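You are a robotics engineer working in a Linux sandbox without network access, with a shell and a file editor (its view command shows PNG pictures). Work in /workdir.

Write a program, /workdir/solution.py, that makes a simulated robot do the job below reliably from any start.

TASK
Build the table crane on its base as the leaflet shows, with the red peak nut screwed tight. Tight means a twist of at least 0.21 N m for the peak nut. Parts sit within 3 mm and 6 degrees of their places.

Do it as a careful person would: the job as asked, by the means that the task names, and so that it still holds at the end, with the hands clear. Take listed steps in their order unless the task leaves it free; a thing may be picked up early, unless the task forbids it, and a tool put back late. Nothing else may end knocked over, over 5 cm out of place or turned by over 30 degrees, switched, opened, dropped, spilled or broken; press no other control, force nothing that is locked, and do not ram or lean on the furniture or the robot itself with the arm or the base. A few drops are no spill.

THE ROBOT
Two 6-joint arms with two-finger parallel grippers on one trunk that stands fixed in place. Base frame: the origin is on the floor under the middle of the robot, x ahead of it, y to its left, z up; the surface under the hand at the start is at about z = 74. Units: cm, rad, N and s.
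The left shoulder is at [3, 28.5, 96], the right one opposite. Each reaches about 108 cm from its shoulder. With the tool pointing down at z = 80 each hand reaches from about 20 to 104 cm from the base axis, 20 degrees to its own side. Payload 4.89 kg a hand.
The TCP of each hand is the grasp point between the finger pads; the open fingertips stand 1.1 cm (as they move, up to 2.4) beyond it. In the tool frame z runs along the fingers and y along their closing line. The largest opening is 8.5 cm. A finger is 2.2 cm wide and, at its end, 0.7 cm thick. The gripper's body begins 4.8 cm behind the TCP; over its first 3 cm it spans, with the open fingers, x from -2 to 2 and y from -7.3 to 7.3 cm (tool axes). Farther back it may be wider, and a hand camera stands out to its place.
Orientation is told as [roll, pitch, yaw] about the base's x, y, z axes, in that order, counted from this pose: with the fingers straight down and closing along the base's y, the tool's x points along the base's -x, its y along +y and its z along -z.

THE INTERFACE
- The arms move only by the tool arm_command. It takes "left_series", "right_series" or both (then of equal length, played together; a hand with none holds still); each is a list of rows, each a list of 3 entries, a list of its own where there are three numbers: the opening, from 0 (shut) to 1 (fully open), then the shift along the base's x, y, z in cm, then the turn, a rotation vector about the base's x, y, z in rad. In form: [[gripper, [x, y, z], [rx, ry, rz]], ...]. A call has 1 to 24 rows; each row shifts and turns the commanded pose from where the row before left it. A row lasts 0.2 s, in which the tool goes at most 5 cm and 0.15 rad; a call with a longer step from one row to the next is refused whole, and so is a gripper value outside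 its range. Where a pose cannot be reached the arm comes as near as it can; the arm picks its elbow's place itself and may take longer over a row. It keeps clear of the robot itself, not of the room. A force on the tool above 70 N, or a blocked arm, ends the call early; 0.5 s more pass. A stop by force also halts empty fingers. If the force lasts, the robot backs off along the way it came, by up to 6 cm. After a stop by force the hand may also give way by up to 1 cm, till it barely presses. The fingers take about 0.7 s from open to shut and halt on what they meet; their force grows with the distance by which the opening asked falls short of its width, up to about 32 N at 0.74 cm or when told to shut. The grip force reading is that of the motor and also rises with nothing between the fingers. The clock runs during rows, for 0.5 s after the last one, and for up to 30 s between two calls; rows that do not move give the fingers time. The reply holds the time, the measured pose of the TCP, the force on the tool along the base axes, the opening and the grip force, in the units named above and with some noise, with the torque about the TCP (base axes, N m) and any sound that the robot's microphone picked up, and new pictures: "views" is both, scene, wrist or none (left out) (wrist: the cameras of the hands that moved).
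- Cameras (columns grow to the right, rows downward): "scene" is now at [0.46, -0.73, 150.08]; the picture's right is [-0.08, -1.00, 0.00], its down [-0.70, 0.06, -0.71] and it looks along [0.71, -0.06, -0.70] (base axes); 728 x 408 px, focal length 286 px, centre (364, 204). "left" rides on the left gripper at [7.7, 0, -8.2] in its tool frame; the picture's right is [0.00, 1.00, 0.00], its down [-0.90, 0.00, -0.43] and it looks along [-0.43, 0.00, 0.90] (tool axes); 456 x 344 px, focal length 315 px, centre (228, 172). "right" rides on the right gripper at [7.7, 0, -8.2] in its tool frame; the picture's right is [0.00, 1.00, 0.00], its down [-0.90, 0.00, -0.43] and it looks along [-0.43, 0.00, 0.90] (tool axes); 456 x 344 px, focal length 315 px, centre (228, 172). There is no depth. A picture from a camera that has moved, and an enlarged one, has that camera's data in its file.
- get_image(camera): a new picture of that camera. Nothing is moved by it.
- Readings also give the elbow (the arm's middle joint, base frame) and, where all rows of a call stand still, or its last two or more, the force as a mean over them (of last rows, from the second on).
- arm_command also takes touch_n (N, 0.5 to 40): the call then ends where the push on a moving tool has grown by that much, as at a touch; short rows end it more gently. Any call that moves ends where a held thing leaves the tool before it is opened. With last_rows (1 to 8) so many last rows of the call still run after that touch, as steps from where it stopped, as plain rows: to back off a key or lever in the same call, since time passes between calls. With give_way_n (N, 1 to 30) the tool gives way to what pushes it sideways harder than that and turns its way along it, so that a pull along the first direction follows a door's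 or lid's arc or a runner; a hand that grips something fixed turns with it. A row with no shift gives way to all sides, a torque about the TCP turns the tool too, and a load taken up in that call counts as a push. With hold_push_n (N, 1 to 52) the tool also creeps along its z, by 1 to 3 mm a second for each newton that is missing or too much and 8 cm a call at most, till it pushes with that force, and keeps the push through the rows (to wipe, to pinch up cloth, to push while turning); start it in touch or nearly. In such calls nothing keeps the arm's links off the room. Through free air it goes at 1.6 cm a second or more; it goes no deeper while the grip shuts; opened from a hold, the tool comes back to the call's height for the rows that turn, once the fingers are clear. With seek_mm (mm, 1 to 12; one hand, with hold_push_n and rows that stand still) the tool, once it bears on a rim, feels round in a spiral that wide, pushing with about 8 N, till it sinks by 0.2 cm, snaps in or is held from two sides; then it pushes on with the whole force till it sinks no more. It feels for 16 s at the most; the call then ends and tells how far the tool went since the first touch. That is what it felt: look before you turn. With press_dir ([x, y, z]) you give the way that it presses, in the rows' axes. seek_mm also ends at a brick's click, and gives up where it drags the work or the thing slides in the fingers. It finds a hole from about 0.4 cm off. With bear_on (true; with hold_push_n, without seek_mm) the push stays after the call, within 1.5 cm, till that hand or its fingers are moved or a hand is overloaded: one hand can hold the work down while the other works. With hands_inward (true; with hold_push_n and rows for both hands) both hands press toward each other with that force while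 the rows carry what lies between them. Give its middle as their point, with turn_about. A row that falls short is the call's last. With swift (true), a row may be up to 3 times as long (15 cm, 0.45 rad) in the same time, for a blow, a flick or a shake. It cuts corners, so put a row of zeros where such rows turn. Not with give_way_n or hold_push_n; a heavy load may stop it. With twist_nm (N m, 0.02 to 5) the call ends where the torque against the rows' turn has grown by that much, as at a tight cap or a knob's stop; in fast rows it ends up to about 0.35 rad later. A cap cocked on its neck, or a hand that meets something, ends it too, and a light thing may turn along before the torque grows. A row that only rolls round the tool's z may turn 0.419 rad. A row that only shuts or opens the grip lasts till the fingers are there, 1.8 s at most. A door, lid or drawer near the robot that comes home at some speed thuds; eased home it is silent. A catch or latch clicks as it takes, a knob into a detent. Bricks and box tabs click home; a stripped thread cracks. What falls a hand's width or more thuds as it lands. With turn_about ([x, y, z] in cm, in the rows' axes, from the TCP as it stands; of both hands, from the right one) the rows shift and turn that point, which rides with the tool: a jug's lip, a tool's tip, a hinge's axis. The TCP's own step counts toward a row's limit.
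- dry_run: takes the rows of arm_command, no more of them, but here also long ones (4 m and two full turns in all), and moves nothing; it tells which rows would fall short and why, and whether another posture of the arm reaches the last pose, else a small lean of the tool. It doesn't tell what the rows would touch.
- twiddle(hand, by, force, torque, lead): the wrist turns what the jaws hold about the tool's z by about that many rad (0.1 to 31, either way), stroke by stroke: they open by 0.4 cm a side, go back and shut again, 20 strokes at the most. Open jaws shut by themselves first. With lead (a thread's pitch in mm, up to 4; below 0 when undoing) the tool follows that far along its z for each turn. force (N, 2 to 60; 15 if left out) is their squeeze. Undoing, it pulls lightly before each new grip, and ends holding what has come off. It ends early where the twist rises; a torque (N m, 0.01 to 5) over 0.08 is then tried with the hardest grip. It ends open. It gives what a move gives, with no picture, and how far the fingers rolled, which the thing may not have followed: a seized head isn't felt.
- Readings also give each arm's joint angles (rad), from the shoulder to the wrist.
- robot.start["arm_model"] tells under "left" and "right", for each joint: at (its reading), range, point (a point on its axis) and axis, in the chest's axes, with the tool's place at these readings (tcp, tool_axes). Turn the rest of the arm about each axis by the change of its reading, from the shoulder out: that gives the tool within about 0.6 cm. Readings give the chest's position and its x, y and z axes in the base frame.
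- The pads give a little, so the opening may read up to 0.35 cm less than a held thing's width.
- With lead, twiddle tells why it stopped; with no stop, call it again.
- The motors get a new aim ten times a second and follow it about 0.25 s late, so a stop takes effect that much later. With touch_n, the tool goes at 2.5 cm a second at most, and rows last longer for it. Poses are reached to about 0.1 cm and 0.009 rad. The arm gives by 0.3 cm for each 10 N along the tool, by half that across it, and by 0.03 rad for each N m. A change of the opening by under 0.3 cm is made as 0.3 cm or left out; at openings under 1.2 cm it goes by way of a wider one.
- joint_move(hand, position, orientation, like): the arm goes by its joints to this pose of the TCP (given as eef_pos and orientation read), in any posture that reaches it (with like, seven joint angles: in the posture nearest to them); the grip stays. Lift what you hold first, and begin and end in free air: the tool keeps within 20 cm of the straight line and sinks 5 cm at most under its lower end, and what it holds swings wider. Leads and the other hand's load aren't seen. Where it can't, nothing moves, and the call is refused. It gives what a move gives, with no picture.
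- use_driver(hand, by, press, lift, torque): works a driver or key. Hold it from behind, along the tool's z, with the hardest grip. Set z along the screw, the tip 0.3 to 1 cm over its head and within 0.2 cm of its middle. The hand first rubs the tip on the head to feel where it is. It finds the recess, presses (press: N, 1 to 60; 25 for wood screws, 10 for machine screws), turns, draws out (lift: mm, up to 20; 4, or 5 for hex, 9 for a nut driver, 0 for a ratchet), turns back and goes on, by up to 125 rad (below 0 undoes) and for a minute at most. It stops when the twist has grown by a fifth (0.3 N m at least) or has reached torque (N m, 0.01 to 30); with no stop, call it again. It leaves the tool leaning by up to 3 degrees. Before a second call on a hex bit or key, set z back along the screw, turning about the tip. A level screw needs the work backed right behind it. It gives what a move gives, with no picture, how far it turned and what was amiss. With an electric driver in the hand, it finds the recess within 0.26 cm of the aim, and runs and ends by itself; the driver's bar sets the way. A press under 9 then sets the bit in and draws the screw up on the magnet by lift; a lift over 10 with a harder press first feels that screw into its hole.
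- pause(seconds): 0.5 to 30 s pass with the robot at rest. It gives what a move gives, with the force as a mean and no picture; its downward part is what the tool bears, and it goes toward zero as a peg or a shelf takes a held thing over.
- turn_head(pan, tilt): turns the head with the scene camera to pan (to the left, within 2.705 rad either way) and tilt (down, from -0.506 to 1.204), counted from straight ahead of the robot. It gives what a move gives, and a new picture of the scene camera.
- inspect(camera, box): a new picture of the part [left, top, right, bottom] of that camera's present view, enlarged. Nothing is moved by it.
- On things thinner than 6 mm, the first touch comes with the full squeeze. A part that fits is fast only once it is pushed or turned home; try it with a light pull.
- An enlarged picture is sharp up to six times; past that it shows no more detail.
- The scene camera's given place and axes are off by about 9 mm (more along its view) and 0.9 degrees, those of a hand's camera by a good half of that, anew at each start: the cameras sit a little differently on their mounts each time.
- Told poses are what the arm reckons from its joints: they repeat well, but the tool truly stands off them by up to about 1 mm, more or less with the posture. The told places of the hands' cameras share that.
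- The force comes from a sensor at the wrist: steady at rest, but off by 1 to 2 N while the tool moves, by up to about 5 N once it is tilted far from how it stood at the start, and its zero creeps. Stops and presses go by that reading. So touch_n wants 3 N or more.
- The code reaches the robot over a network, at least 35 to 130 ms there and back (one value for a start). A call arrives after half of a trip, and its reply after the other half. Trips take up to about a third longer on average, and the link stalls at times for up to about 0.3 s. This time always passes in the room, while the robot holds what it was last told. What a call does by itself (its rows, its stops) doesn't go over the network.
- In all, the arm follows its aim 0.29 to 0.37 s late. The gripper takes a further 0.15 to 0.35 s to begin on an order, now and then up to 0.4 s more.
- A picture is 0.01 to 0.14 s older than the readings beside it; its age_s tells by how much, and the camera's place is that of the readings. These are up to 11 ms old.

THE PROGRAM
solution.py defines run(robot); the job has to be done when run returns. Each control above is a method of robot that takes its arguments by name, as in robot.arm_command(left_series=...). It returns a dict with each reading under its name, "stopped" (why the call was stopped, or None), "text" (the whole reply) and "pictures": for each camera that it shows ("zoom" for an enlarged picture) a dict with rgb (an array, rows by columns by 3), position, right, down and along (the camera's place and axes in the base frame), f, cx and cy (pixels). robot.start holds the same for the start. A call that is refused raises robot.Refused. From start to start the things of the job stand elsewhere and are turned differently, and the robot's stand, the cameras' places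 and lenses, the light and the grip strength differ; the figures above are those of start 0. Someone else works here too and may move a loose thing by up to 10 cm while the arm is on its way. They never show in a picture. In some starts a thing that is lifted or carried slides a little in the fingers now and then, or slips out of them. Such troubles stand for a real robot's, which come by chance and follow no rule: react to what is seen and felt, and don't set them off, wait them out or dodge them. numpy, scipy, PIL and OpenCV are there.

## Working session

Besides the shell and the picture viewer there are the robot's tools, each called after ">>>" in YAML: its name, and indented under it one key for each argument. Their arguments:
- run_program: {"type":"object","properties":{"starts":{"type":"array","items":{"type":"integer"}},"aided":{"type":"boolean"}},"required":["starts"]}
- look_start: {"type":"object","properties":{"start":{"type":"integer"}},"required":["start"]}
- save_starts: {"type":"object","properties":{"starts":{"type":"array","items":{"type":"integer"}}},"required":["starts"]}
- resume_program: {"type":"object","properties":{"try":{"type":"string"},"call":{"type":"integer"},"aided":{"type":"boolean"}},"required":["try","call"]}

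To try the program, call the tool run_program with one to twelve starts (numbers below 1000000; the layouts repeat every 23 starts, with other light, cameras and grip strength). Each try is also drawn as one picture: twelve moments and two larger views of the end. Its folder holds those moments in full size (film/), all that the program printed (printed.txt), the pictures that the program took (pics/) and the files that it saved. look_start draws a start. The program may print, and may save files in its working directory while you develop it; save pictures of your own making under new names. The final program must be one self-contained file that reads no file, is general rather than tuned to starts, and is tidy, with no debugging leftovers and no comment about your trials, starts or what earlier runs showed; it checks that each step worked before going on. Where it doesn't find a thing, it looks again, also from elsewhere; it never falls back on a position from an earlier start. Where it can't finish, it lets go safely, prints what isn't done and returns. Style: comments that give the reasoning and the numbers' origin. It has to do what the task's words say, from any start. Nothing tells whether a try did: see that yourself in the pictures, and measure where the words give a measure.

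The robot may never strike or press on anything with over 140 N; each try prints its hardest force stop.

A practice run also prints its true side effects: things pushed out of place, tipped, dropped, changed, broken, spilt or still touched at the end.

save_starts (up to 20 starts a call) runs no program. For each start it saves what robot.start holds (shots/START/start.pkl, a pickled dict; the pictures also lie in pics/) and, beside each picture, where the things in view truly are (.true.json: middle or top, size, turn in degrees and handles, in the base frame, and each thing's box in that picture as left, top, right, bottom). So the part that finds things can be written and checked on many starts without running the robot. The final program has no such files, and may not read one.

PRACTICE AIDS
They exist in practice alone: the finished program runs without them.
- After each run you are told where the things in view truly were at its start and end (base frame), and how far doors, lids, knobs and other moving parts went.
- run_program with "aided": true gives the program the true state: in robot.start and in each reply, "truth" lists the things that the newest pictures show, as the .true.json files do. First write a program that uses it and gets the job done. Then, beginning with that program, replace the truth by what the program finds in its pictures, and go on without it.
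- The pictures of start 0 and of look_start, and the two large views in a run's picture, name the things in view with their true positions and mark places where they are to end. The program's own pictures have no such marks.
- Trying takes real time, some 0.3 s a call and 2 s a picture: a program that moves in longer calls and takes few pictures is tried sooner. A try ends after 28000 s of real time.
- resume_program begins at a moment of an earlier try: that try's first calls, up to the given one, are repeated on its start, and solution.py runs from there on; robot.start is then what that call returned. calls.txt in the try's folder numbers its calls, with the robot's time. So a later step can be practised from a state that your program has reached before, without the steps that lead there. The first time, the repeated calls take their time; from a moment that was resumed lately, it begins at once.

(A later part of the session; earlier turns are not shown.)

View /workdir/pics/o.png

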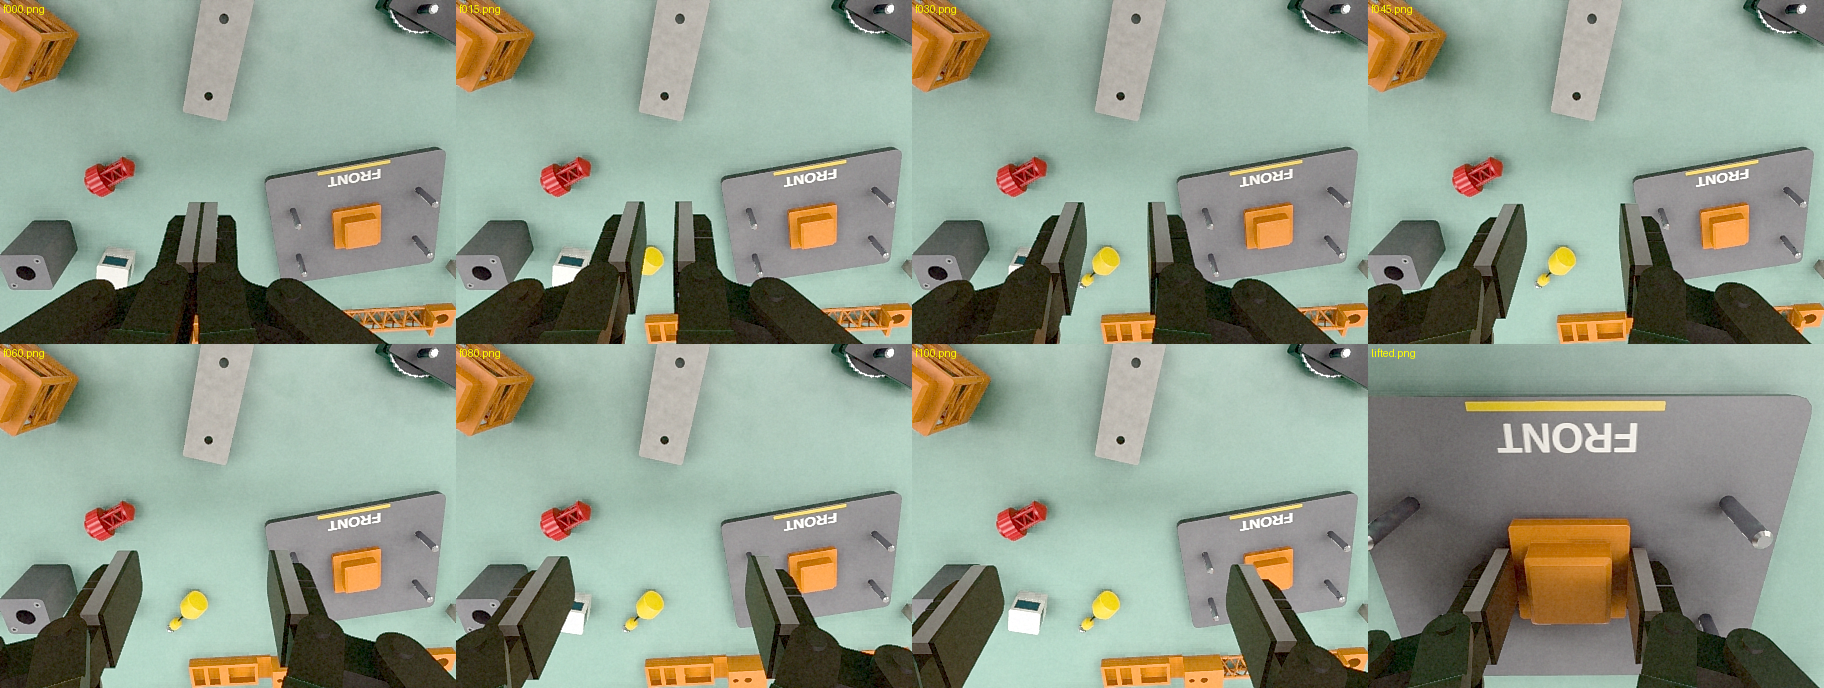

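```bash
cd /workdir && ls -la . dev runs shots | head -100
```

```text
.:
total 40
drwxr-xr-x  7 agent agent 4096 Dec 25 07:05 .
drwxr-xr-x 22 root  root  4096 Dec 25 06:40 ..
drwxr-xr-x  3 agent agent 4096 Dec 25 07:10 dev
drwxr-xr-x  2 agent agent 4096 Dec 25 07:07 pics
drwxr-xr-x  8 agent agent 4096 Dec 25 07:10 runs
drwxr-xr-x 22 agent agent 4096 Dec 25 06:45 shots
-rw-r--r--  1 agent agent 2149 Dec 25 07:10 solution.py
drwxr-xr-x  3 agent agent 4096 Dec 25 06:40 start0
-rw-r--r--  1 agent agent  588 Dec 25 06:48 tr.py

dev:
total 56
drwxr-xr-x 3 agent agent 4096 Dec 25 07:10 .
drwxr-xr-x 7 agent agent 4096 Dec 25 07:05 ..
drwxr-xr-x 2 agent agent 4096 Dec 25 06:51 __pycache__
-rw-r--r-- 1 agent agent  289 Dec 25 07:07 cal1.pkl
-rw-r--r-- 1 agent agent 3064 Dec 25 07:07 fit0.py
-rw-r--r-- 1 agent agent 1511 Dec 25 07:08 fit1.pkl
-rw-r--r-- 1 agent agent  631 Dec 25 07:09 fit19.pkl
-rw-r--r-- 1 agent agent 1511 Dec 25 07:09 fit2.pkl
-rw-r--r-- 1 agent agent 5712 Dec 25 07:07 geo.py
-rw-r--r-- 1 agent agent 2534 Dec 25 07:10 models0.py
-rw-r--r-- 1 agent agent  833 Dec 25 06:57 sheet.py
-rw-r--r-- 1 agent agent  636 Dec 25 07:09 t1.py
-rw-r--r-- 1 agent agent 2592 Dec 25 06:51 xlib.py

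runs:
total 32
drwxr-xr-x 8 agent agent 4096 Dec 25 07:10 .
drwxr-xr-x 7 agent agent 4096 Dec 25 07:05 ..
drwxr-xr-x 4 agent agent 4096 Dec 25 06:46 002_start0
drwxr-xr-x 4 agent agent 4096 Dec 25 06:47 003_start0
drwxr-xr-x 4 agent agent 4096 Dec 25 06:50 004_start0
drwxr-xr-x 4 agent agent 4096 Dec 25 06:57 005_start1
drwxr-xr-x 4 agent agent 4096 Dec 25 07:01 006_start19
drwxr-xr-x 4 agent agent 4096 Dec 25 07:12 007_start1

shots:
total 88
drwxr-xr-x 22 agent agent 4096 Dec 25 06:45 .
drwxr-xr-x  7 agent agent 4096 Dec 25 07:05 ..
drwxr-xr-x  3 agent agent 4096 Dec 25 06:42 0
drwxr-xr-x  3 agent agent 4096 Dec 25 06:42 1
drwxr-xr-x  3 agent agent 4096 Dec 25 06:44 10
drwxr-xr-x  3 agent agent 4096 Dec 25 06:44 11
drwxr-xr-x  3 agent agent 4096 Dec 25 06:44 12
drwxr-xr-x  3 agent agent 4096 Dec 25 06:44 13
drwxr-xr-x  3 agent agent 4096 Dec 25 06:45 14
drwxr-xr-x  3 agent agent 4096 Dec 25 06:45 15
drwxr-xr-x  3 agent agent 4096 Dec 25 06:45 16
drwxr-xr-x  3 agent agent 4096 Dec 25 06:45 17
drwxr-xr-x  3 agent agent 4096 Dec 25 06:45 18
drwxr-xr-x  3 agent agent 4096 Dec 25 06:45 19
drwxr-xr-x  3 agent agent 4096 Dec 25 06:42 2
drwxr-xr-x  3 agent agent 4096 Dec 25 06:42 3
drwxr-xr-x  3 agent agent 4096 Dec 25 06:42 4
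drwxr-xr-x  3 agent agent 4096 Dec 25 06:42 5
drwxr-xr-x  3 agent agent 4096 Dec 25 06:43 6
drwxr-xr-x  3 agent agent 4096 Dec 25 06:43 7
drwxr-xr-x  3 agent agent 4096 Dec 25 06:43 8
drwxr-xr-x  3 agent agent 4096 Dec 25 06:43 9
```

```bash
cd /workdir && cat dev/xlib.py dev/geo.py dev/models0.py dev/fit0.py dev/sheet.py tr.py
```

```text
import numpy as np, pickle, time, os
from scipy.spatial.transform import Rotation as Rot
from PIL import Image
R0=np.diag([-1.,1,-1])
def ori2R(o): return Rot.from_euler('xyz',o).as_matrix()@R0
def down(yaw,tilt=0.):
    return Rot.from_euler('z',yaw).as_matrix()@Rot.from_euler('y',tilt).as_matrix()@R0
class X:
    def __init__(s,robot):
        s.r=robot; s.st=dict(robot.start); s.log=[]; s.g={'left':1.,'right':1.}
    def call(s,name,**k):
        t=time.time()
        r=getattr(s.r,name)(**k)
        s.st.update({a:b for a,b in r.items()})
        s.dt=time.time()-t
        return r
    def pose(s,h): return np.array(s.st[h+'_eef_pos']),ori2R(s.st[h+'_orientation'])
    def move(s,h,p,R=None,g=None,step=4.5,rstep=.14,settle=0,**k):
        p0,Ra=s.pose(h)
        if R is None: R=Ra
        if g is not None: s.g[h]=g
        d=np.array(p)-p0; rv=Rot.from_matrix(R@Ra.T).as_rotvec()
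        n=int(max(1,np.ceil(np.linalg.norm(d)/step),np.ceil(np.linalg.norm(rv)/rstep)))
        rows=[[s.g[h],list(d/n),list(rv/n)]]*n+[[s.g[h],[0,0,0],[0,0,0]]]*settle
        while rows:
            r=s.call('arm_command',**{h+'_series':rows[:24]},**k); rows=rows[24:]
            if r['stopped']: print('STOP',r['stopped']); break
        p1,R1=s.pose(h)
        print('move',h,np.round(p,2),'err',np.round(p1-p,2),np.round(Rot.from_matrix(R1@R.T).as_rotvec(),3),'t',r['t'],'real %.1f'%s.dt)
        return r
    def pic(s,h,name,box=None):
        r=s.call('inspect',camera=h,box=[float(b) for b in box]) if box is not None else s.call('get_image',camera=h)
        P=dict(r['pictures']['zoom' if box is not None else h])
        P['name']=name; P['hand']=h; P['truth']=r.get('truth')
        if h!='scene': P['tcp']=s.st[h+'_eef_pos']; P['ori']=s.st[h+'_orientation']; P['q']=s.st[h+'_joint angles']
        s.log.append(P); Image.fromarray(P['rgb']).save(name+'.png')
        return P
    def save(s): pickle.dump(s.log,open('log.pkl','wb'))
def proj(P,X):
    d=np.asarray(X)-P['position']; z=d@P['along']
    return np.stack([P['cx']+P['f']*(d@P['right'])/z,P['cy']+P['f']*(d@P['down'])/z],-1)
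CAMP=np.array([7.65,0,-8.15]); CAMA=np.array([-0.4289,0,0.9033])
def lookat(x,h,T,yaw,tilt,dist,name,half):
    R=down(yaw,tilt)
    p=np.array(T)-R@(CAMP+dist*CAMA)
    p0,Ra=x.pose(h)
    # keep the wrist turn short of its ends by going through the nominal yaw
    y0=np.arctan2(-Ra[0,1],Ra[1,1])
    if abs(y0-yaw)>2.5: x.move(h,p0+[0,0,2],down((y0+yaw)/2))
    x.move(h,p,R,settle=1)
    w=min(228,half/dist*314.6*456/344); hh=w*344/456
    return x.pic(h,name,[228-w,172-hh,228+w,172+hh])
import numpy as np, cv2
from scipy.spatial.transform import Rotation as Rot
def unit(v): v=np.asarray(v,float); return v/np.maximum(np.linalg.norm(v,axis=-1,keepdims=True),1e-12)
def rot(v): return Rot.from_rotvec(v).as_matrix()
def pose(p=(0,0,0),R=None,yaw=0.):
    T=np.eye(4); T[:3,:3]=rot([0,0,yaw]) if R is None else R; T[:3,3]=p; return T
def inv(T): return pose(-T[:3,:3].T@T[:3,3],T[:3,:3].T)
def tr(T,X): return np.asarray(X)@T[:3,:3].T+T[:3,3]
def ring(a,b,r,z,c=(0,0),n=4):
    if r<=0: P=np.array([[a,b],[-a,b],[-a,-b],[a,-b]],float)
    elif r>=min(a,b)-1e-9 and abs(a-b)<1e-9:
        t=np.arange(32)*np.pi/16; P=a*np.stack([np.cos(t),np.sin(t)],1)
    else:
        P=[]
        for k,(sx,sy) in enumerate([(1,1),(-1,1),(-1,-1),(1,-1)]):
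            t=(k+np.linspace(0,1,n))*np.pi/2
            P.append(np.stack([sx*(a-r)+r*np.cos(t),sy*(b-r)+r*np.sin(t)],1))
        P=np.vstack(P)
    return np.c_[P+c,np.full(len(P),z)]
class Model:
    def __init__(s,step=.15): s.e=[]; s.solids=[]; s.step=step; s.names=[]; s.cen=[]
    def edge(s,A,B,n1,n2,sharp,name,c):
        if name not in s.names: s.names.append(name); s.cen.append(c)
        L=np.linalg.norm(B-A); n=max(1,int(round(L/s.step)))
        for t in (np.arange(n)+.5)/n: s.e.append(np.r_[A+t*(B-A),(B-A)/L,n1,n2,sharp,L/n/s.step,s.names.index(name)])
    def loft(s,name,prof,c=(0,0),T=None,bottom=True,solid=True):
        """prof: (z,a,b,r) from the bottom up"""
        Rs=[ring(a,b,r,z,c) for z,a,b,r in prof]
        if T is not None: Rs=[tr(T,r) for r in Rs]
        up=np.array([0,0,1.]) if T is None else T[:3,2]
        N=[unit(np.cross(np.roll(A,-1,0)-A,B-A)) for A,B in zip(Rs,Rs[1:])]
        m=len(Rs[0]); caps=[np.tile(-up,(m,1))]+N+[np.tile(up,(m,1))]
        for k,R in enumerate(Rs):
            if k==0 and not bottom: continue
            for i in range(m): s.edge(R[i],R[(i+1)%m],caps[k][i],caps[k+1][i],1,f'{name}.r{k} z={prof[k][0]} a={prof[k][1]} b={prof[k][2]}',c)
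        for k,n in enumerate(N):
            for i in range(m): s.edge(Rs[k][i],Rs[k+1][i],n[i-1],n[i],m==4,f'{name}.s{k} a={prof[k][1]} b={prof[k][2]}',c)
        if solid:
            from scipy.spatial import ConvexHull
            V=np.vstack(Rs); E=np.unique(np.round(ConvexHull(V).equations,5),axis=0)
            s.solids.append((V,E))
        return s
    def rim(s,name,z,a,b,r,c=(0,0),up=1):
        R=ring(a,b,r,z,c); m=len(R); u=np.array([0,0,up*1.])
        for i in range(m): s.edge(R[i],R[(i+1)%m],u,u,1,f'{name} z={z} a={a} b={b} c={c}',c)
        return s
    def done(s):
        e=np.array(s.e); s.P,s.D,s.N1,s.N2=e[:,0:3],e[:,3:6],e[:,6:9],e[:,9:12]; s.sharp=e[:,12]>0; s.w=e[:,13]; s.g=e[:,14].astype(int); return s
    def hidden(s,X,C):
        out=np.zeros(len(X),bool); d=C-X
        for V,E in s.solids:
            f0=X@E[:,:3].T+E[:,3]+.02; df=d@E[:,:3].T
            with np.errstate(divide='ignore',invalid='ignore'): t=-f0/df
            lo=np.where(df<0,t,-np.inf).max(1); hi=np.where(df>0,t,np.inf).min(1)
            out|=(np.maximum(lo,0)<np.minimum(hi,1))
        return out
    def visible(s,C):
        v=unit(C-s.P); f1=(v*s.N1).sum(1); f2=(v*s.N2).sum(1)
        sil=(f1>0)!=(f2>0); ok=sil|(s.sharp&(np.minimum(f1,f2)>.08))
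        i=np.flatnonzero(ok); i=i[~s.hidden(s.P[i],C)]
        return i,sil[i]
class View:
    def __init__(s,P,mode='cam'):
        s.rgb=P['rgb']; s.f=P['f']; s.c=np.array([P['cx'],P['cy']])
        C=np.stack([P['right'],P['down'],P['along']],1); U,_,Vt=np.linalg.svd(C)
        s.told=pose(P['position'],U@Vt); s.T=s.told.copy(); s.hand=P['hand']; s.name=P['name']
        s.tool=pose(P['tcp'],Rot.from_euler('xyz',P['ori']).as_matrix()@np.diag([-1.,1,-1]))
        if mode=='tcp': s.told=s.tool@pose([7.7,0,-8.15],rot([-0.3492,-0.3489,1.5423])); s.T=s.told.copy()
        s.img=cv2.GaussianBlur(s.rgb.astype(np.float32),(0,0),.8)
    def proj(s,X):
        Y=tr(inv(s.T),X); return s.c+s.f*Y[:,:2]/Y[:,2:],Y
def match(v,m,T,reach,sig=None):
    """edge residuals in px and their jacobian by a world twist about the origin of T"""
    i,sil=m.visible(tr(inv(T),v.T[:3,3]))
    X=tr(T,m.P[i]); u,Y=v.proj(X); u2,_=v.proj(X+.01*m.D[i]@T[:3,:3].T)
    t=u2-u; fs=np.linalg.norm(t,axis=1)*Y[:,2]/v.f/.01; t=unit(t); n=np.stack([-t[:,1],t[:,0]],1)
    H,W=v.img.shape[:2]; ok=(u[:,0]>3)&(u[:,0]<W-4)&(u[:,1]>3)&(u[:,1]<H-4)&(Y[:,2]>1)
    i,sil,X,u,Y,t,n,fs=[a[ok] for a in(i,sil,X,u,Y,t,n,fs)]
    if not len(i): return None
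    ppc=v.f/np.median(Y[:,2]); L=int(np.ceil(reach*ppc))+2; o=np.arange(-L,L+1)
    prof=0
    for k in(-1.5,0,1.5):
        q=(u[:,None]-.5+k*t[:,None]+o[None,:,None]*n[:,None]).astype(np.float32)
        prof=prof+cv2.remap(v.img,q[...,0],q[...,1],cv2.INTER_LINEAR,borderMode=cv2.BORDER_REPLICATE)/3
    g=np.linalg.norm(prof[:,2:]-prof[:,:-2],axis=2)/2; o=o[1:-1]
    pk=np.zeros_like(g,bool); pk[:,1:-1]=(g[:,1:-1]>=g[:,:-2])&(g[:,1:-1]>g[:,2:])
    sc=np.where(pk,np.sqrt(g)*np.exp(-.5*(o/(.6*reach*ppc+.5))**2),0); k=np.clip(sc.argmax(1),1,len(o)-2); a=np.arange(len(i))
    g0,gm,gp=g[a,k],g[a,k-1],g[a,k+1]
    r=o[k]+np.clip(.5*(gm-gp)/np.minimum(gm-2*g0+gp,-1e-6),-.5,.5)
    w=m.w[i]*np.minimum(fs,1)*np.clip((g0-2.5)/8,0,1)*(sc.max(1)>0)
    Jc=v.f/Y[:,2:]*np.c_[n,-(n*Y[:,:2]).sum(1)/Y[:,2]]; Jw=Jc@v.T[:3,:3].T
    return dict(r=r,w=w,Jw=Jw,X=X,i=i,u=u,n=n,ppc=ppc,sil=sil,g=g0)
def draw(v,m,T,img=None,scale=2,gamma=1):
    if img is None: img=cv2.resize((255*(v.rgb/255.)**gamma).astype('uint8'),None,fx=scale,fy=scale,interpolation=cv2.INTER_CUBIC)
    i,sil=m.visible(tr(inv(T),v.T[:3,3])); u,_=v.proj(tr(T,m.P[i]))
    for p in u: cv2.circle(img,tuple(np.round((p*scale-.5)*16).astype(int)),14,(255,0,255),-1,cv2.LINE_AA,4)
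    return img
from geo import *
def box(z0,z1,a,b,r=0): return [(z0,a,b,r),(z1,a,b,r)]
def cyl(*p): return [(z,r,r,r) for z,r in p]
def models():
    M={}
    m=Model(.3).loft('plate',box(0,1,8,6.5,.6)); m.step=.15
    m.loft('ped',box(1,1.6,2.2,2.2,.2)).loft('spig',[(1.6,1.5,1.5,.2),(2.6,1.5,1.5,.2),(2.8,1.3,1.3,.1)])
    for x in(-5.8,5.8):
        for y in(-2.8,2.8): m.loft('pin',cyl((1,.3),(3.65,.3),(3.8,.2)),(x,y))
    m.rim('stripe',1.01,3.2,.15,0,(0,-6.2))
    M['base']=m.done()
    M['slab']=Model().loft('b',box(0,1.6,1.8,4.5,.25)).rim('h1',1.6,.34,.34,.34,(0,2.8)).rim('h2',1.6,.34,.34,.34,(0,-2.8)).done()
    M['mast']=Model().loft('b',box(0,5.4,2.2,2.2,.2)).loft('spig',[(5.4,1.5,1.5,.2),(6.4,1.5,1.5,.2),(6.6,1.3,1.3,.1)]).done()
    M['cab']=Model(.1).loft('b',[(0,1.5,1.4,.25),(2.9,1.5,1.4,.25),(3,1.42,1.32,.17)]).done()
    M['cw']=Model(.1).loft('b',[(0,.5,1.3,.05),(.1,.6,1.4,.1),(2.93,.6,1.4,.1),(3,.53,1.33,.05)]).done()
    m=Model(.1).loft('b',[(0,1.4,1.2,.1),(.1,1.5,1.3,.2),(1.2,1.5,1.3,.2)])
    for y in(-1.15,1.15): m.loft('cheek%+d'%np.sign(y),[(1.2,1.1,.15,0),(2.9,1.1,.15,0),(3,1.02,.07,0)],(0,y))
    M['winch']=m.done()
    M['stand']=Model().loft('b',box(0,5.3,2,2,.4)).rim('h',5.3,.85,.85,.85).done()
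    m=Model().loft('sock',box(0,1.3,2.2,2.2,.2)).loft('ring',cyl((1.3,2.68),(1.7,2.68))).loft('plate',box(1.8,2.3,2.2,3.8,.1),(0,-1.6))
    m.loft('stud',cyl((2.3,.4),(5.35,.4),(5.5,.3))).loft('dowel',cyl((2.3,.3),(3.7,.3),(3.8,.2)),(-1.4,0)).loft('peg',[(2.3,.7,.7,.15),(3.15,.7,.7,.15),(3.3,.55,.55,.1)],(0,-3.9))
    M['deck']=m.done()
    m=Model().loft('hub',box(0,2.2,2.2,1.5)).loft('tail',box(0,.4,4.8,1.8),(-7,0)).loft('tray',box(.4,1.2,4,1.8),(-7.8,0),bottom=False)
    m.rim('win',1.2,1.55,1.35,0,(-5.7,0)).rim('s1',1.2,.65,1.45,0,(-8.95,0)).rim('s2',1.2,.65,1.45,0,(-10.75,0)).rim('bolt',2.2,.45,.45,.45).rim('dow',2.2,.34,.34,.34,(-1.4,0))
    m.loft('end',box(0,2.2,.2,1.3),(15.9,0)).loft('tip',box(0,1,1.5,1.4),(17.5,0)).rim('eye',1,.8,.8,.8,(17.5,0))
    for y,z in((-1.1,.15),(1.1,.15),(0,2.05)): m.loft('chord%s'%y,box(z-.15,z+.15,6.75,.15),(8.95,y))
    M['jib']=m.done()
    M['nut']=Model(.1).loft('collar',cyl((0,.87),(.5,.87))).loft('ring',cyl((.5,1.39),(1.6,1.39))).loft('cap',cyl((3.6,1),(3.8,1),(4.4,.2))).rim('bore',0,.45,.45,.45,up=-1).done()
    M['hook']=Model(.1).loft('head',cyl((0,1.2),(1.5,1.2),(1.6,1.1))).loft('plug',cyl((-.9,.55),(-.7,.75),(0,.75))).loft('rope',cyl((-2.6,.11),(-.9,.11))).loft('blk',cyl((-3.8,.35),(-3.6,.55),(-2.8,.55),(-2.6,.35))).done()
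    return M
import sys,pickle; sys.path.insert(0,'/workdir/dev')
from geo import *
from models0 import models
from sheet import sheet
np.set_printoptions(precision=3,suppress=True,linewidth=160)
def bundle(items,cal,reaches,M,perview=0,free=()):
    """items: list of [model name,T,views]; cal: hand -> 4x4 correction in the camera frame"""
    hands=sorted(cal)
    for reach in reaches:
        n=6*len(hands)+6*len(items); H=np.zeros((n,n)); g=np.zeros(n); rs=[]
        for k,(nm,T,vs) in enumerate(items):
            for v in vs:
                v.T=v.told@cal[v.hand]; e=match(v,M[nm],T,reach)
                if e is None: continue
                r=e['r']/e['ppc']; w=e['w']/(1+(r/(.3*reach))**2)**2/.1**2; Jw=e['Jw']/e['ppc']
                J=np.zeros((len(r),n)); a=6*hands.index(v.hand); b=6*len(hands)+6*k
                Rc=v.T[:3,:3]
                J[:,a:a+3]=-Jw@Rc; J[:,a+3:a+6]=-np.cross(e['X']-v.T[:3,3],Jw)@Rc
                J[:,b:b+3]=Jw; J[:,b+3:b+6]=np.cross(e['X']-T[:3,3],Jw)
                H+=J.T@(J*w[:,None]); g+=J.T@(w*r); rs.append(np.median(np.abs(r[e['w']>.5])) if (e['w']>.5).any() else 0)
        for j,h in enumerate(hands):
            x=np.r_[cal[h][:3,3],Rot.from_matrix(cal[h][:3,:3]).as_rotvec()]; W=1/np.array([.4]*3+[.01]*3)**2
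            H[6*j+np.arange(6),6*j+np.arange(6)]+=W; g[6*j:6*j+6]-=W*x
        for k,(nm,T,vs) in enumerate(items):
            b=6*len(hands)+6*k
            H[b+np.arange(6),b+np.arange(6)]+=[1,1,1,1e1,1e1,1e1] if nm in('nut','hook') else [1,1,1e2 if 'z' in free else 1e9,1e10,1e10,1]
        d=np.linalg.solve(H,g)
        for j,h in enumerate(hands): cal[h]=cal[h]@pose(d[6*j:6*j+3],rot(d[6*j+3:6*j+6]))
        for k,it in enumerate(items):
            b=6*len(hands)+6*k; it[1]=pose(it[1][:3,3]+d[b:b+3],rot(d[b+3:b+6])@it[1][:3,:3])
    for nm,T,vs in items:
        for v in vs: v.T=v.told@cal[v.hand]
    return np.array(rs)
def groups(m,T,vs,reach=.15):
    """per edge group: outward growth in x, y, shift in x, y, z"""
    rows={}
    for v in vs:
        e=match(v,m,T,reach)
        if e is None: continue
        Jl=e['Jw']@T[:3,:3]/e['ppc']; P=m.P[e['i']]; G=m.g[e['i']]
        nn=m.N1[e['i']]+m.N2[e['i']]; t=m.D[e['i']]; side=np.cross(t,[0,0,1.]); 
        out=np.where(np.linalg.norm(side,axis=1,keepdims=True)>.5,side,unit(nn*[1,1,0]))
        for j in range(len(G)): rows.setdefault(G[j],[]).append([Jl[j,0]*out[j,0],Jl[j,1]*out[j,1],*Jl[j],e['r'][j]/e['ppc'],e['w'][j]])
    for g in sorted(rows):
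        A=np.array(rows[g]); J,r,w=A[:,:5],A[:,5],A[:,6]; x=np.zeros(5)
        if w.sum()<12: continue
        for _ in range(8):
            ww=w/(1+((r-J@x)/.02)**2); x=np.linalg.solve(J.T@(J*ww[:,None])+np.eye(5)*.3,J.T@(ww*r))
        print('   %-42s n=%4d da %+.3f db %+.3f | dx %+.3f dy %+.3f dz %+.3f  mad %.3f'%(m.names[g],w.sum(),*x,np.median(np.abs(r-J@x)[w>.3]) if (w>.3).any() else 9))
def load(run,mode='cam'):
    L=pickle.load(open(f'/workdir/runs/{run}/log.pkl','rb')); return [View(P,mode) for P in L]
def flat(x,y,yaw): return pose([x,y,74],yaw=np.radians(yaw))
import sys
from PIL import Image, ImageDraw
import numpy as np
def sheet(files,out,cols=4,gamma=1.0,scale=1.0):
    ims=[Image.open(f).convert('RGB') if isinstance(f,str) else Image.fromarray(f) for f in files]
    if scale!=1: ims=[i.resize((int(i.width*scale),int(i.height*scale)),Image.LANCZOS) for i in ims]
    w=max(i.width for i in ims);h=max(i.height for i in ims)
    W=Image.new('RGB',(w*min(cols,len(ims)),h*((len(ims)+cols-1)//cols)))
    for k,i in enumerate(ims):
        if gamma!=1: i=Image.fromarray((255*(np.asarray(i)/255.)**gamma).astype('uint8'))
        if isinstance(files[k],str): ImageDraw.Draw(i).text((3,3),files[k].split('/')[-1],fill=(255,255,0))
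        W.paste(i,((k%cols)*w,(k//cols)*h))
    W.save(out)
if __name__=='__main__':
    sheet(sys.argv[4:],sys.argv[1],int(sys.argv[2]),float(sys.argv[3]))
import json,glob,sys
for s in range(23):
    things={}
    try:
        allt=[]
        for c in ['scene','left','right']:
            for t in json.load(open(f'shots/{s}/pics/000_{c}.true.json'))['things']:
                k=(t['name'],tuple(t['centre']))
                things[k]=t
    except FileNotFoundError: continue
    print('---',s,len(things))
    for k,t in sorted(things.items()):
        print('  %-14s'%t['name'],t['centre'],t['size'],t['yaw'],t['tilt'],t['foot_top_z'], {a:b for a,b in t.items() if a not in('name','centre','size','yaw','tilt','foot_top_z','box')} or '')
```

```bash
cd /workdir && ls pics runs/005_start1 runs/006_start19 runs/007_start1 start0/pics; python3 tr.py | head -60
```

```text
pics:
lf.png
o.png
s_base.png
s_cab.png
s_cw.png
s_deck.png
s_g.png
s_hook.png
s_jib.png
s_mast.png
s_misc.png
s_nut.png
s_slab.png
s_stand.png
s_winch.png
sheet0.png
sheet1.png

runs/005_start1:
base0.png
base1.png
base2.png
base3.png
base4.png
base5.png
base6.png
base7.png
cab0.png
cab1.png
cab2.png
cab3.png
cab4.png
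cab5.png
cab6.png
cab7.png
calls.txt
cw0.png
cw1.png
cw2.png
cw3.png
cw4.png
cw5.png
cw6.png
cw7.png
deck0.png
deck1.png
deck2.png
deck3.png
deck4.png
deck5.png
deck6.png
deck7.png
film
film.png
hook0.png
hook1.png
hook2.png
hook3.png
hook4.png
hook5.png
hook6.png
hook7.png
log.pkl
mast0.png
mast1.png
mast2.png
mast3.png
mast4.png
mast5.png
mast6.png
mast7.png
nut0.png
nut1.png
nut2.png
nut3.png
nut4.png
nut5.png
nut6.png
nut7.png
pics
printed.txt
slab0.png
slab1.png
slab2.png
slab3.png
slab4.png
slab5.png
slab6.png
slab7.png
solution.py
stand0.png
stand1.png
stand2.png
stand3.png
stand4.png
stand5.png
stand6.png
stand7.png
winch0.png
winch1.png
winch2.png
winch3.png
winch4.png
winch5.png
winch6.png
winch7.png

runs/006_start19:
cab0.png
cab1.png
cab2.png
cab3.png
calls.txt
film
film.png
g0.png
g1.png
g2.png
g3.png
jib0_0.png
jib0_1.png
jib0_2.png
jib0_3.png
jib0_4.png
jib0_5.png
jib1_0.png
jib1_1.png
jib1_2.png
jib1_3.png
jib1_4.png
jib1_5.png
jib2_0.png
jib2_1.png
jib2_2.png
jib2_3.png
jib2_4.png
jib2_5.png
jib3_0.png
jib3_1.png
jib3_2.png
jib3_3.png
jib3_4.png
jib3_5.png
lf.png
lf2.png
lfz0.png
lfz1.png
lfz2.png
lfz3.png
lfz4.png
lfz5.png
log.pkl
pics
printed.txt
solution.py

runs/007_start1:
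calls.txt
f000.png
f015.png
f030.png
f045.png
f060.png
f080.png
f100.png
film
film.png
lifted.png
log.pkl
pics
printed.txt
solution.py

start0/pics:
000_left.json
000_left.png
000_right.json
000_right.png
000_scene.json
000_scene.png
--- 0 16
  ballast slab   [76.1, 21.4, 74.8] [3.6, 9.0, 1.6] -87.0 0 [74.0, 75.6] 
  ballast slab   [79.3, 35.0, 74.8] [3.6, 9.0, 1.6] -56.0 0 [74.0, 75.6] 
  ballast slab   [84.6, 10.0, 74.8] [3.6, 9.0, 1.6] 160.0 0 [74.0, 75.6] 
  ballast slab   [91.1, 38.9, 74.8] [3.6, 9.0, 1.6] -142.0 0 [74.0, 75.6] 
  counterweight  [66.9, 9.3, 75.5] [1.2, 2.8, 3.0] -44.0 0 [74.0, 77.0] 
  counterweight  [68.9, 37.3, 75.5] [1.2, 2.8, 3.0] 163.0 0 [74.0, 77.0] 
  crane base     [71.7, -7.0, 75.9] [16.0, 13.0, 3.8] -32.0 0 [74.0, 77.8] 
  crane cab      [85.0, -43.3, 75.5] [3.0, 2.8, 3.0] -146.0 0 [74.0, 77.0] 
  crane jib      [95.3, -7.3, 75.1] [30.8, 3.6, 2.2] -91.0 0 [74.0, 76.2] 
  crane winch    [62.9, 19.5, 75.5] [3.0, 2.6, 3.0] -180.0 0 [74.0, 77.0] 
  hook block     [87.4, -20.0, 74.9] [2.4, 2.4, 6.6] -170.0 80 [72.9, 76.8] 
  mast section   [63.5, -26.7, 77.3] [4.4, 4.4, 6.6] 41.0 0 [74.0, 80.6] 
  mast section   [72.2, -37.6, 77.3] [4.4, 4.4, 6.6] 93.0 0 [74.0, 80.6] 
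  mast section   [72.3, -49.2, 77.3] [4.4, 4.4, 6.6] 93.0 0 [74.0, 80.6] 
  peak nut       [81.5, -23.5, 75.3] [2.8, 2.8, 4.4] 10.0 100 [73.5, 77.0] 
  slewing deck   [93.6, -32.5, 76.7] [5.4, 8.1, 5.5] 175.0 0 [74.0, 79.5] 
--- 1 16
  ballast slab   [63.9, 21.6, 74.8] [3.6, 9.0, 1.6] 157.0 0 [74.0, 75.6] 
  ballast slab   [64.0, 34.2, 74.8] [3.6, 9.0, 1.6] -38.0 0 [74.0, 75.6] 
  ballast slab   [67.2, -19.8, 74.8] [3.6, 9.0, 1.6] 77.0 0 [74.0, 75.6] 
  ballast slab   [73.8, 12.8, 74.8] [3.6, 9.0, 1.6] -109.0 0 [74.0, 75.6] 
  counterweight  [86.0, 16.3, 75.5] [1.2, 2.8, 3.0] -92.0 0 [74.0, 77.0] 
  counterweight  [88.7, 6.1, 75.5] [1.2, 2.8, 3.0] 165.0 0 [74.0, 77.0] 
  crane base     [82.5, -6.6, 75.9] [16.0, 13.0, 3.8] -79.0 0 [74.0, 77.8] 
  crane cab      [87.5, -30.5, 75.5] [3.0, 2.8, 3.0] -102.0 0 [74.0, 77.0] 
  crane jib      [96.8, -8.1, 75.1] [30.8, 3.6, 2.2] 94.0 0 [74.0, 76.2] 
  crane winch    [79.8, 20.2, 75.5] [3.0, 2.6, 3.0] 71.0 0 [74.0, 77.0] 
  hook block     [88.7, -23.9, 74.9] [2.4, 2.4, 6.6] -127.0 80 [72.9, 76.8] 
  mast section   [65.8, -33.4, 77.3] [4.4, 4.4, 6.6] 51.0 0 [74.0, 80.6] 
  mast section   [75.9, -46.2, 77.3] [4.4, 4.4, 6.6] -88.0 0 [74.0, 80.6] 
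  mast section   [87.6, -47.7, 77.3] [4.4, 4.4, 6.6] 172.0 0 [74.0, 80.6] 
  peak nut       [76.8, -29.3, 75.3] [2.8, 2.8, 4.4] 114.0 100 [73.5, 77.0] 
  slewing deck   [63.2, -3.9, 76.7] [5.4, 8.1, 5.5] 156.0 0 [74.0, 79.5] 
--- 2 16
  ballast slab   [63.8, -13.0, 74.8] [3.6, 9.0, 1.6] -26.0 0 [74.0, 75.6] 
  ballast slab   [67.1, -2.7, 74.8] [3.6, 9.0, 1.6] 66.0 0 [74.0, 75.6] 
  ballast slab   [80.9, 28.6, 74.8] [3.6, 9.0, 1.6] 4.0 0 [74.0, 75.6] 
  ballast slab   [83.3, 14.9, 74.8] [3.6, 9.0, 1.6] 164.0 0 [74.0, 75.6] 
  counterweight  [93.7, 16.8, 75.5] [1.2, 2.8, 3.0] -78.0 0 [74.0, 77.0] 
  counterweight  [100.0, 16.2, 75.5] [1.2, 2.8, 3.0] -132.0 0 [74.0, 77.0] 
  crane base     [81.1, -1.2, 75.9] [16.0, 13.0, 3.8] -82.0 0 [74.0, 77.8] 
  crane cab      [87.1, -25.3, 75.5] [3.0, 2.8, 3.0] -66.0 0 [74.0, 77.0] 
  crane jib      [92.8, -7.4, 75.1] [30.8, 3.6, 2.2] -92.0 0 [74.0, 76.2] 
  crane winch    [74.4, 15.4, 75.5] [3.0, 2.6, 3.0] 63.0 0 [74.0, 77.0] 
  hook block     [91.6, -41.2, 74.9] [2.4, 2.4, 6.6] 170.0 80 [72.9, 76.8] 
  mast section   [67.6, -26.8, 77.3] [4.4, 4.4, 6.6] 164.0 0 [74.0, 80.6] 
  mast section   [76.6, -29.2, 77.3] [4.4, 4.4, 6.6] 31.0 0 [74.0, 80.6] 
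  mast section   [78.4, -36.7, 77.3] [4.4, 4.4, 6.6] 9.0 0 [74.0, 80.6] 
  peak nut       [65.9, -36.0, 75.3] [2.8, 2.8, 4.4] -36.0 100 [73.5, 77.0] 
  slewing deck   [82.0, -16.5, 76.7] [5.4, 8.1, 5.5] 9.0 0 [74.0, 79.5] 
--- 3 16
  ballast slab   [64.8, 30.0, 74.8] [3.6, 9.0, 1.6] -73.0 0 [74.0, 75.6] 
  ballast slab   [65.0, 21.8, 74.8] [3.6, 9.0, 1.6] -86.0 0 [74.0, 75.6] 
  ballast slab   [74.1, 12.3, 74.8] [3.6, 9.0, 1.6] 173.0 0 [74.0, 75.6] 
  ballast slab   [80.0, 27.5, 74.8] [3.6, 9.0, 1.6] 68.0 0 [74.0, 75.6] 
  counterweight  [83.0, 12.6, 75.5] [1.2, 2.8, 3.0] -44.0 0 [74.0, 77.0] 
  counterweight  [94.9, 32.9, 75.5] [1.2, 2.8, 3.0] 131.0 0 [74.0, 77.0] 
  crane base     [82.6, -3.9, 75.9] [16.0, 13.0, 3.8] -83.0 0 [74.0, 77.8] 
  crane cab      [85.9, -19.1, 75.5] [3.0, 2.8, 3.0] 130.0 0 [74.0, 77.0] Traceback (most recent call last):
  File "/workdir/tr.py", line 13, in <module>
    print('  %-14s'%t['name'],t['centre'],t['size'],t['yaw'],t['tilt'],t['foot_top_z'], {a:b for a,b in t.items() if a not in('name','centre','size','yaw','tilt','foot_top_z','box')} or '')
    ~~~~~^^^^^^^^^^^^^^^^^^^^^^^^^^^^^^^^^^^^^^^^^^^^^^^^^^^^^^^^^^^^^^^^^^^^^^^^^^^^^^^^^^^^^^^^^^^^^^^^^^^^^^^^^^^^^^^^^^^^^^^^^^^^^^^^^^^^^^^^^^^^^^^^^^^^^^^^^^^^^^^^^^^^^^^^^^^^^^^^^^^^
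BrokenPipeError: [Errno 32] Broken pipe
```

View /workdir/start0/pics/000_scene.png

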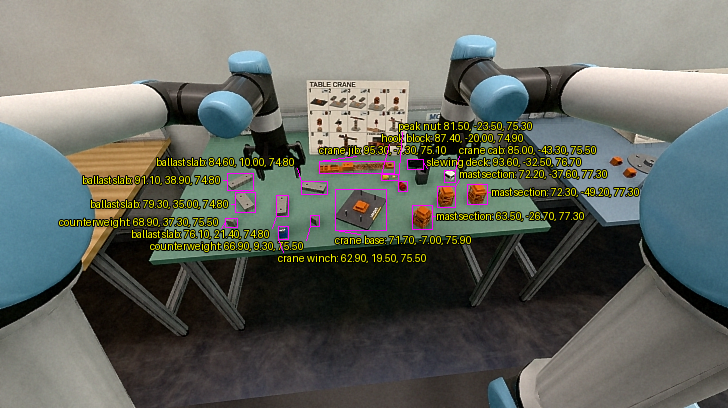

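```bash
cd /workdir && R=runs/005_start1; python3 dev/sheet.py pics/o.png 4 0.8 $R/base0.png $R/base3.png $R/slab0.png $R/slab3.png $R/mast0.png $R/mast3.png $R/deck0.png $R/deck3.png $R/nut0.png $R/nut3.png $R/hook0.png $R/hook3.png $R/cab0.png $R/cab3.png $R/winch0.png $R/winch3.png $R/cw0.png $R/cw3.png $R/stand0.png $R/stand3.png
```

```text
(no output)
```

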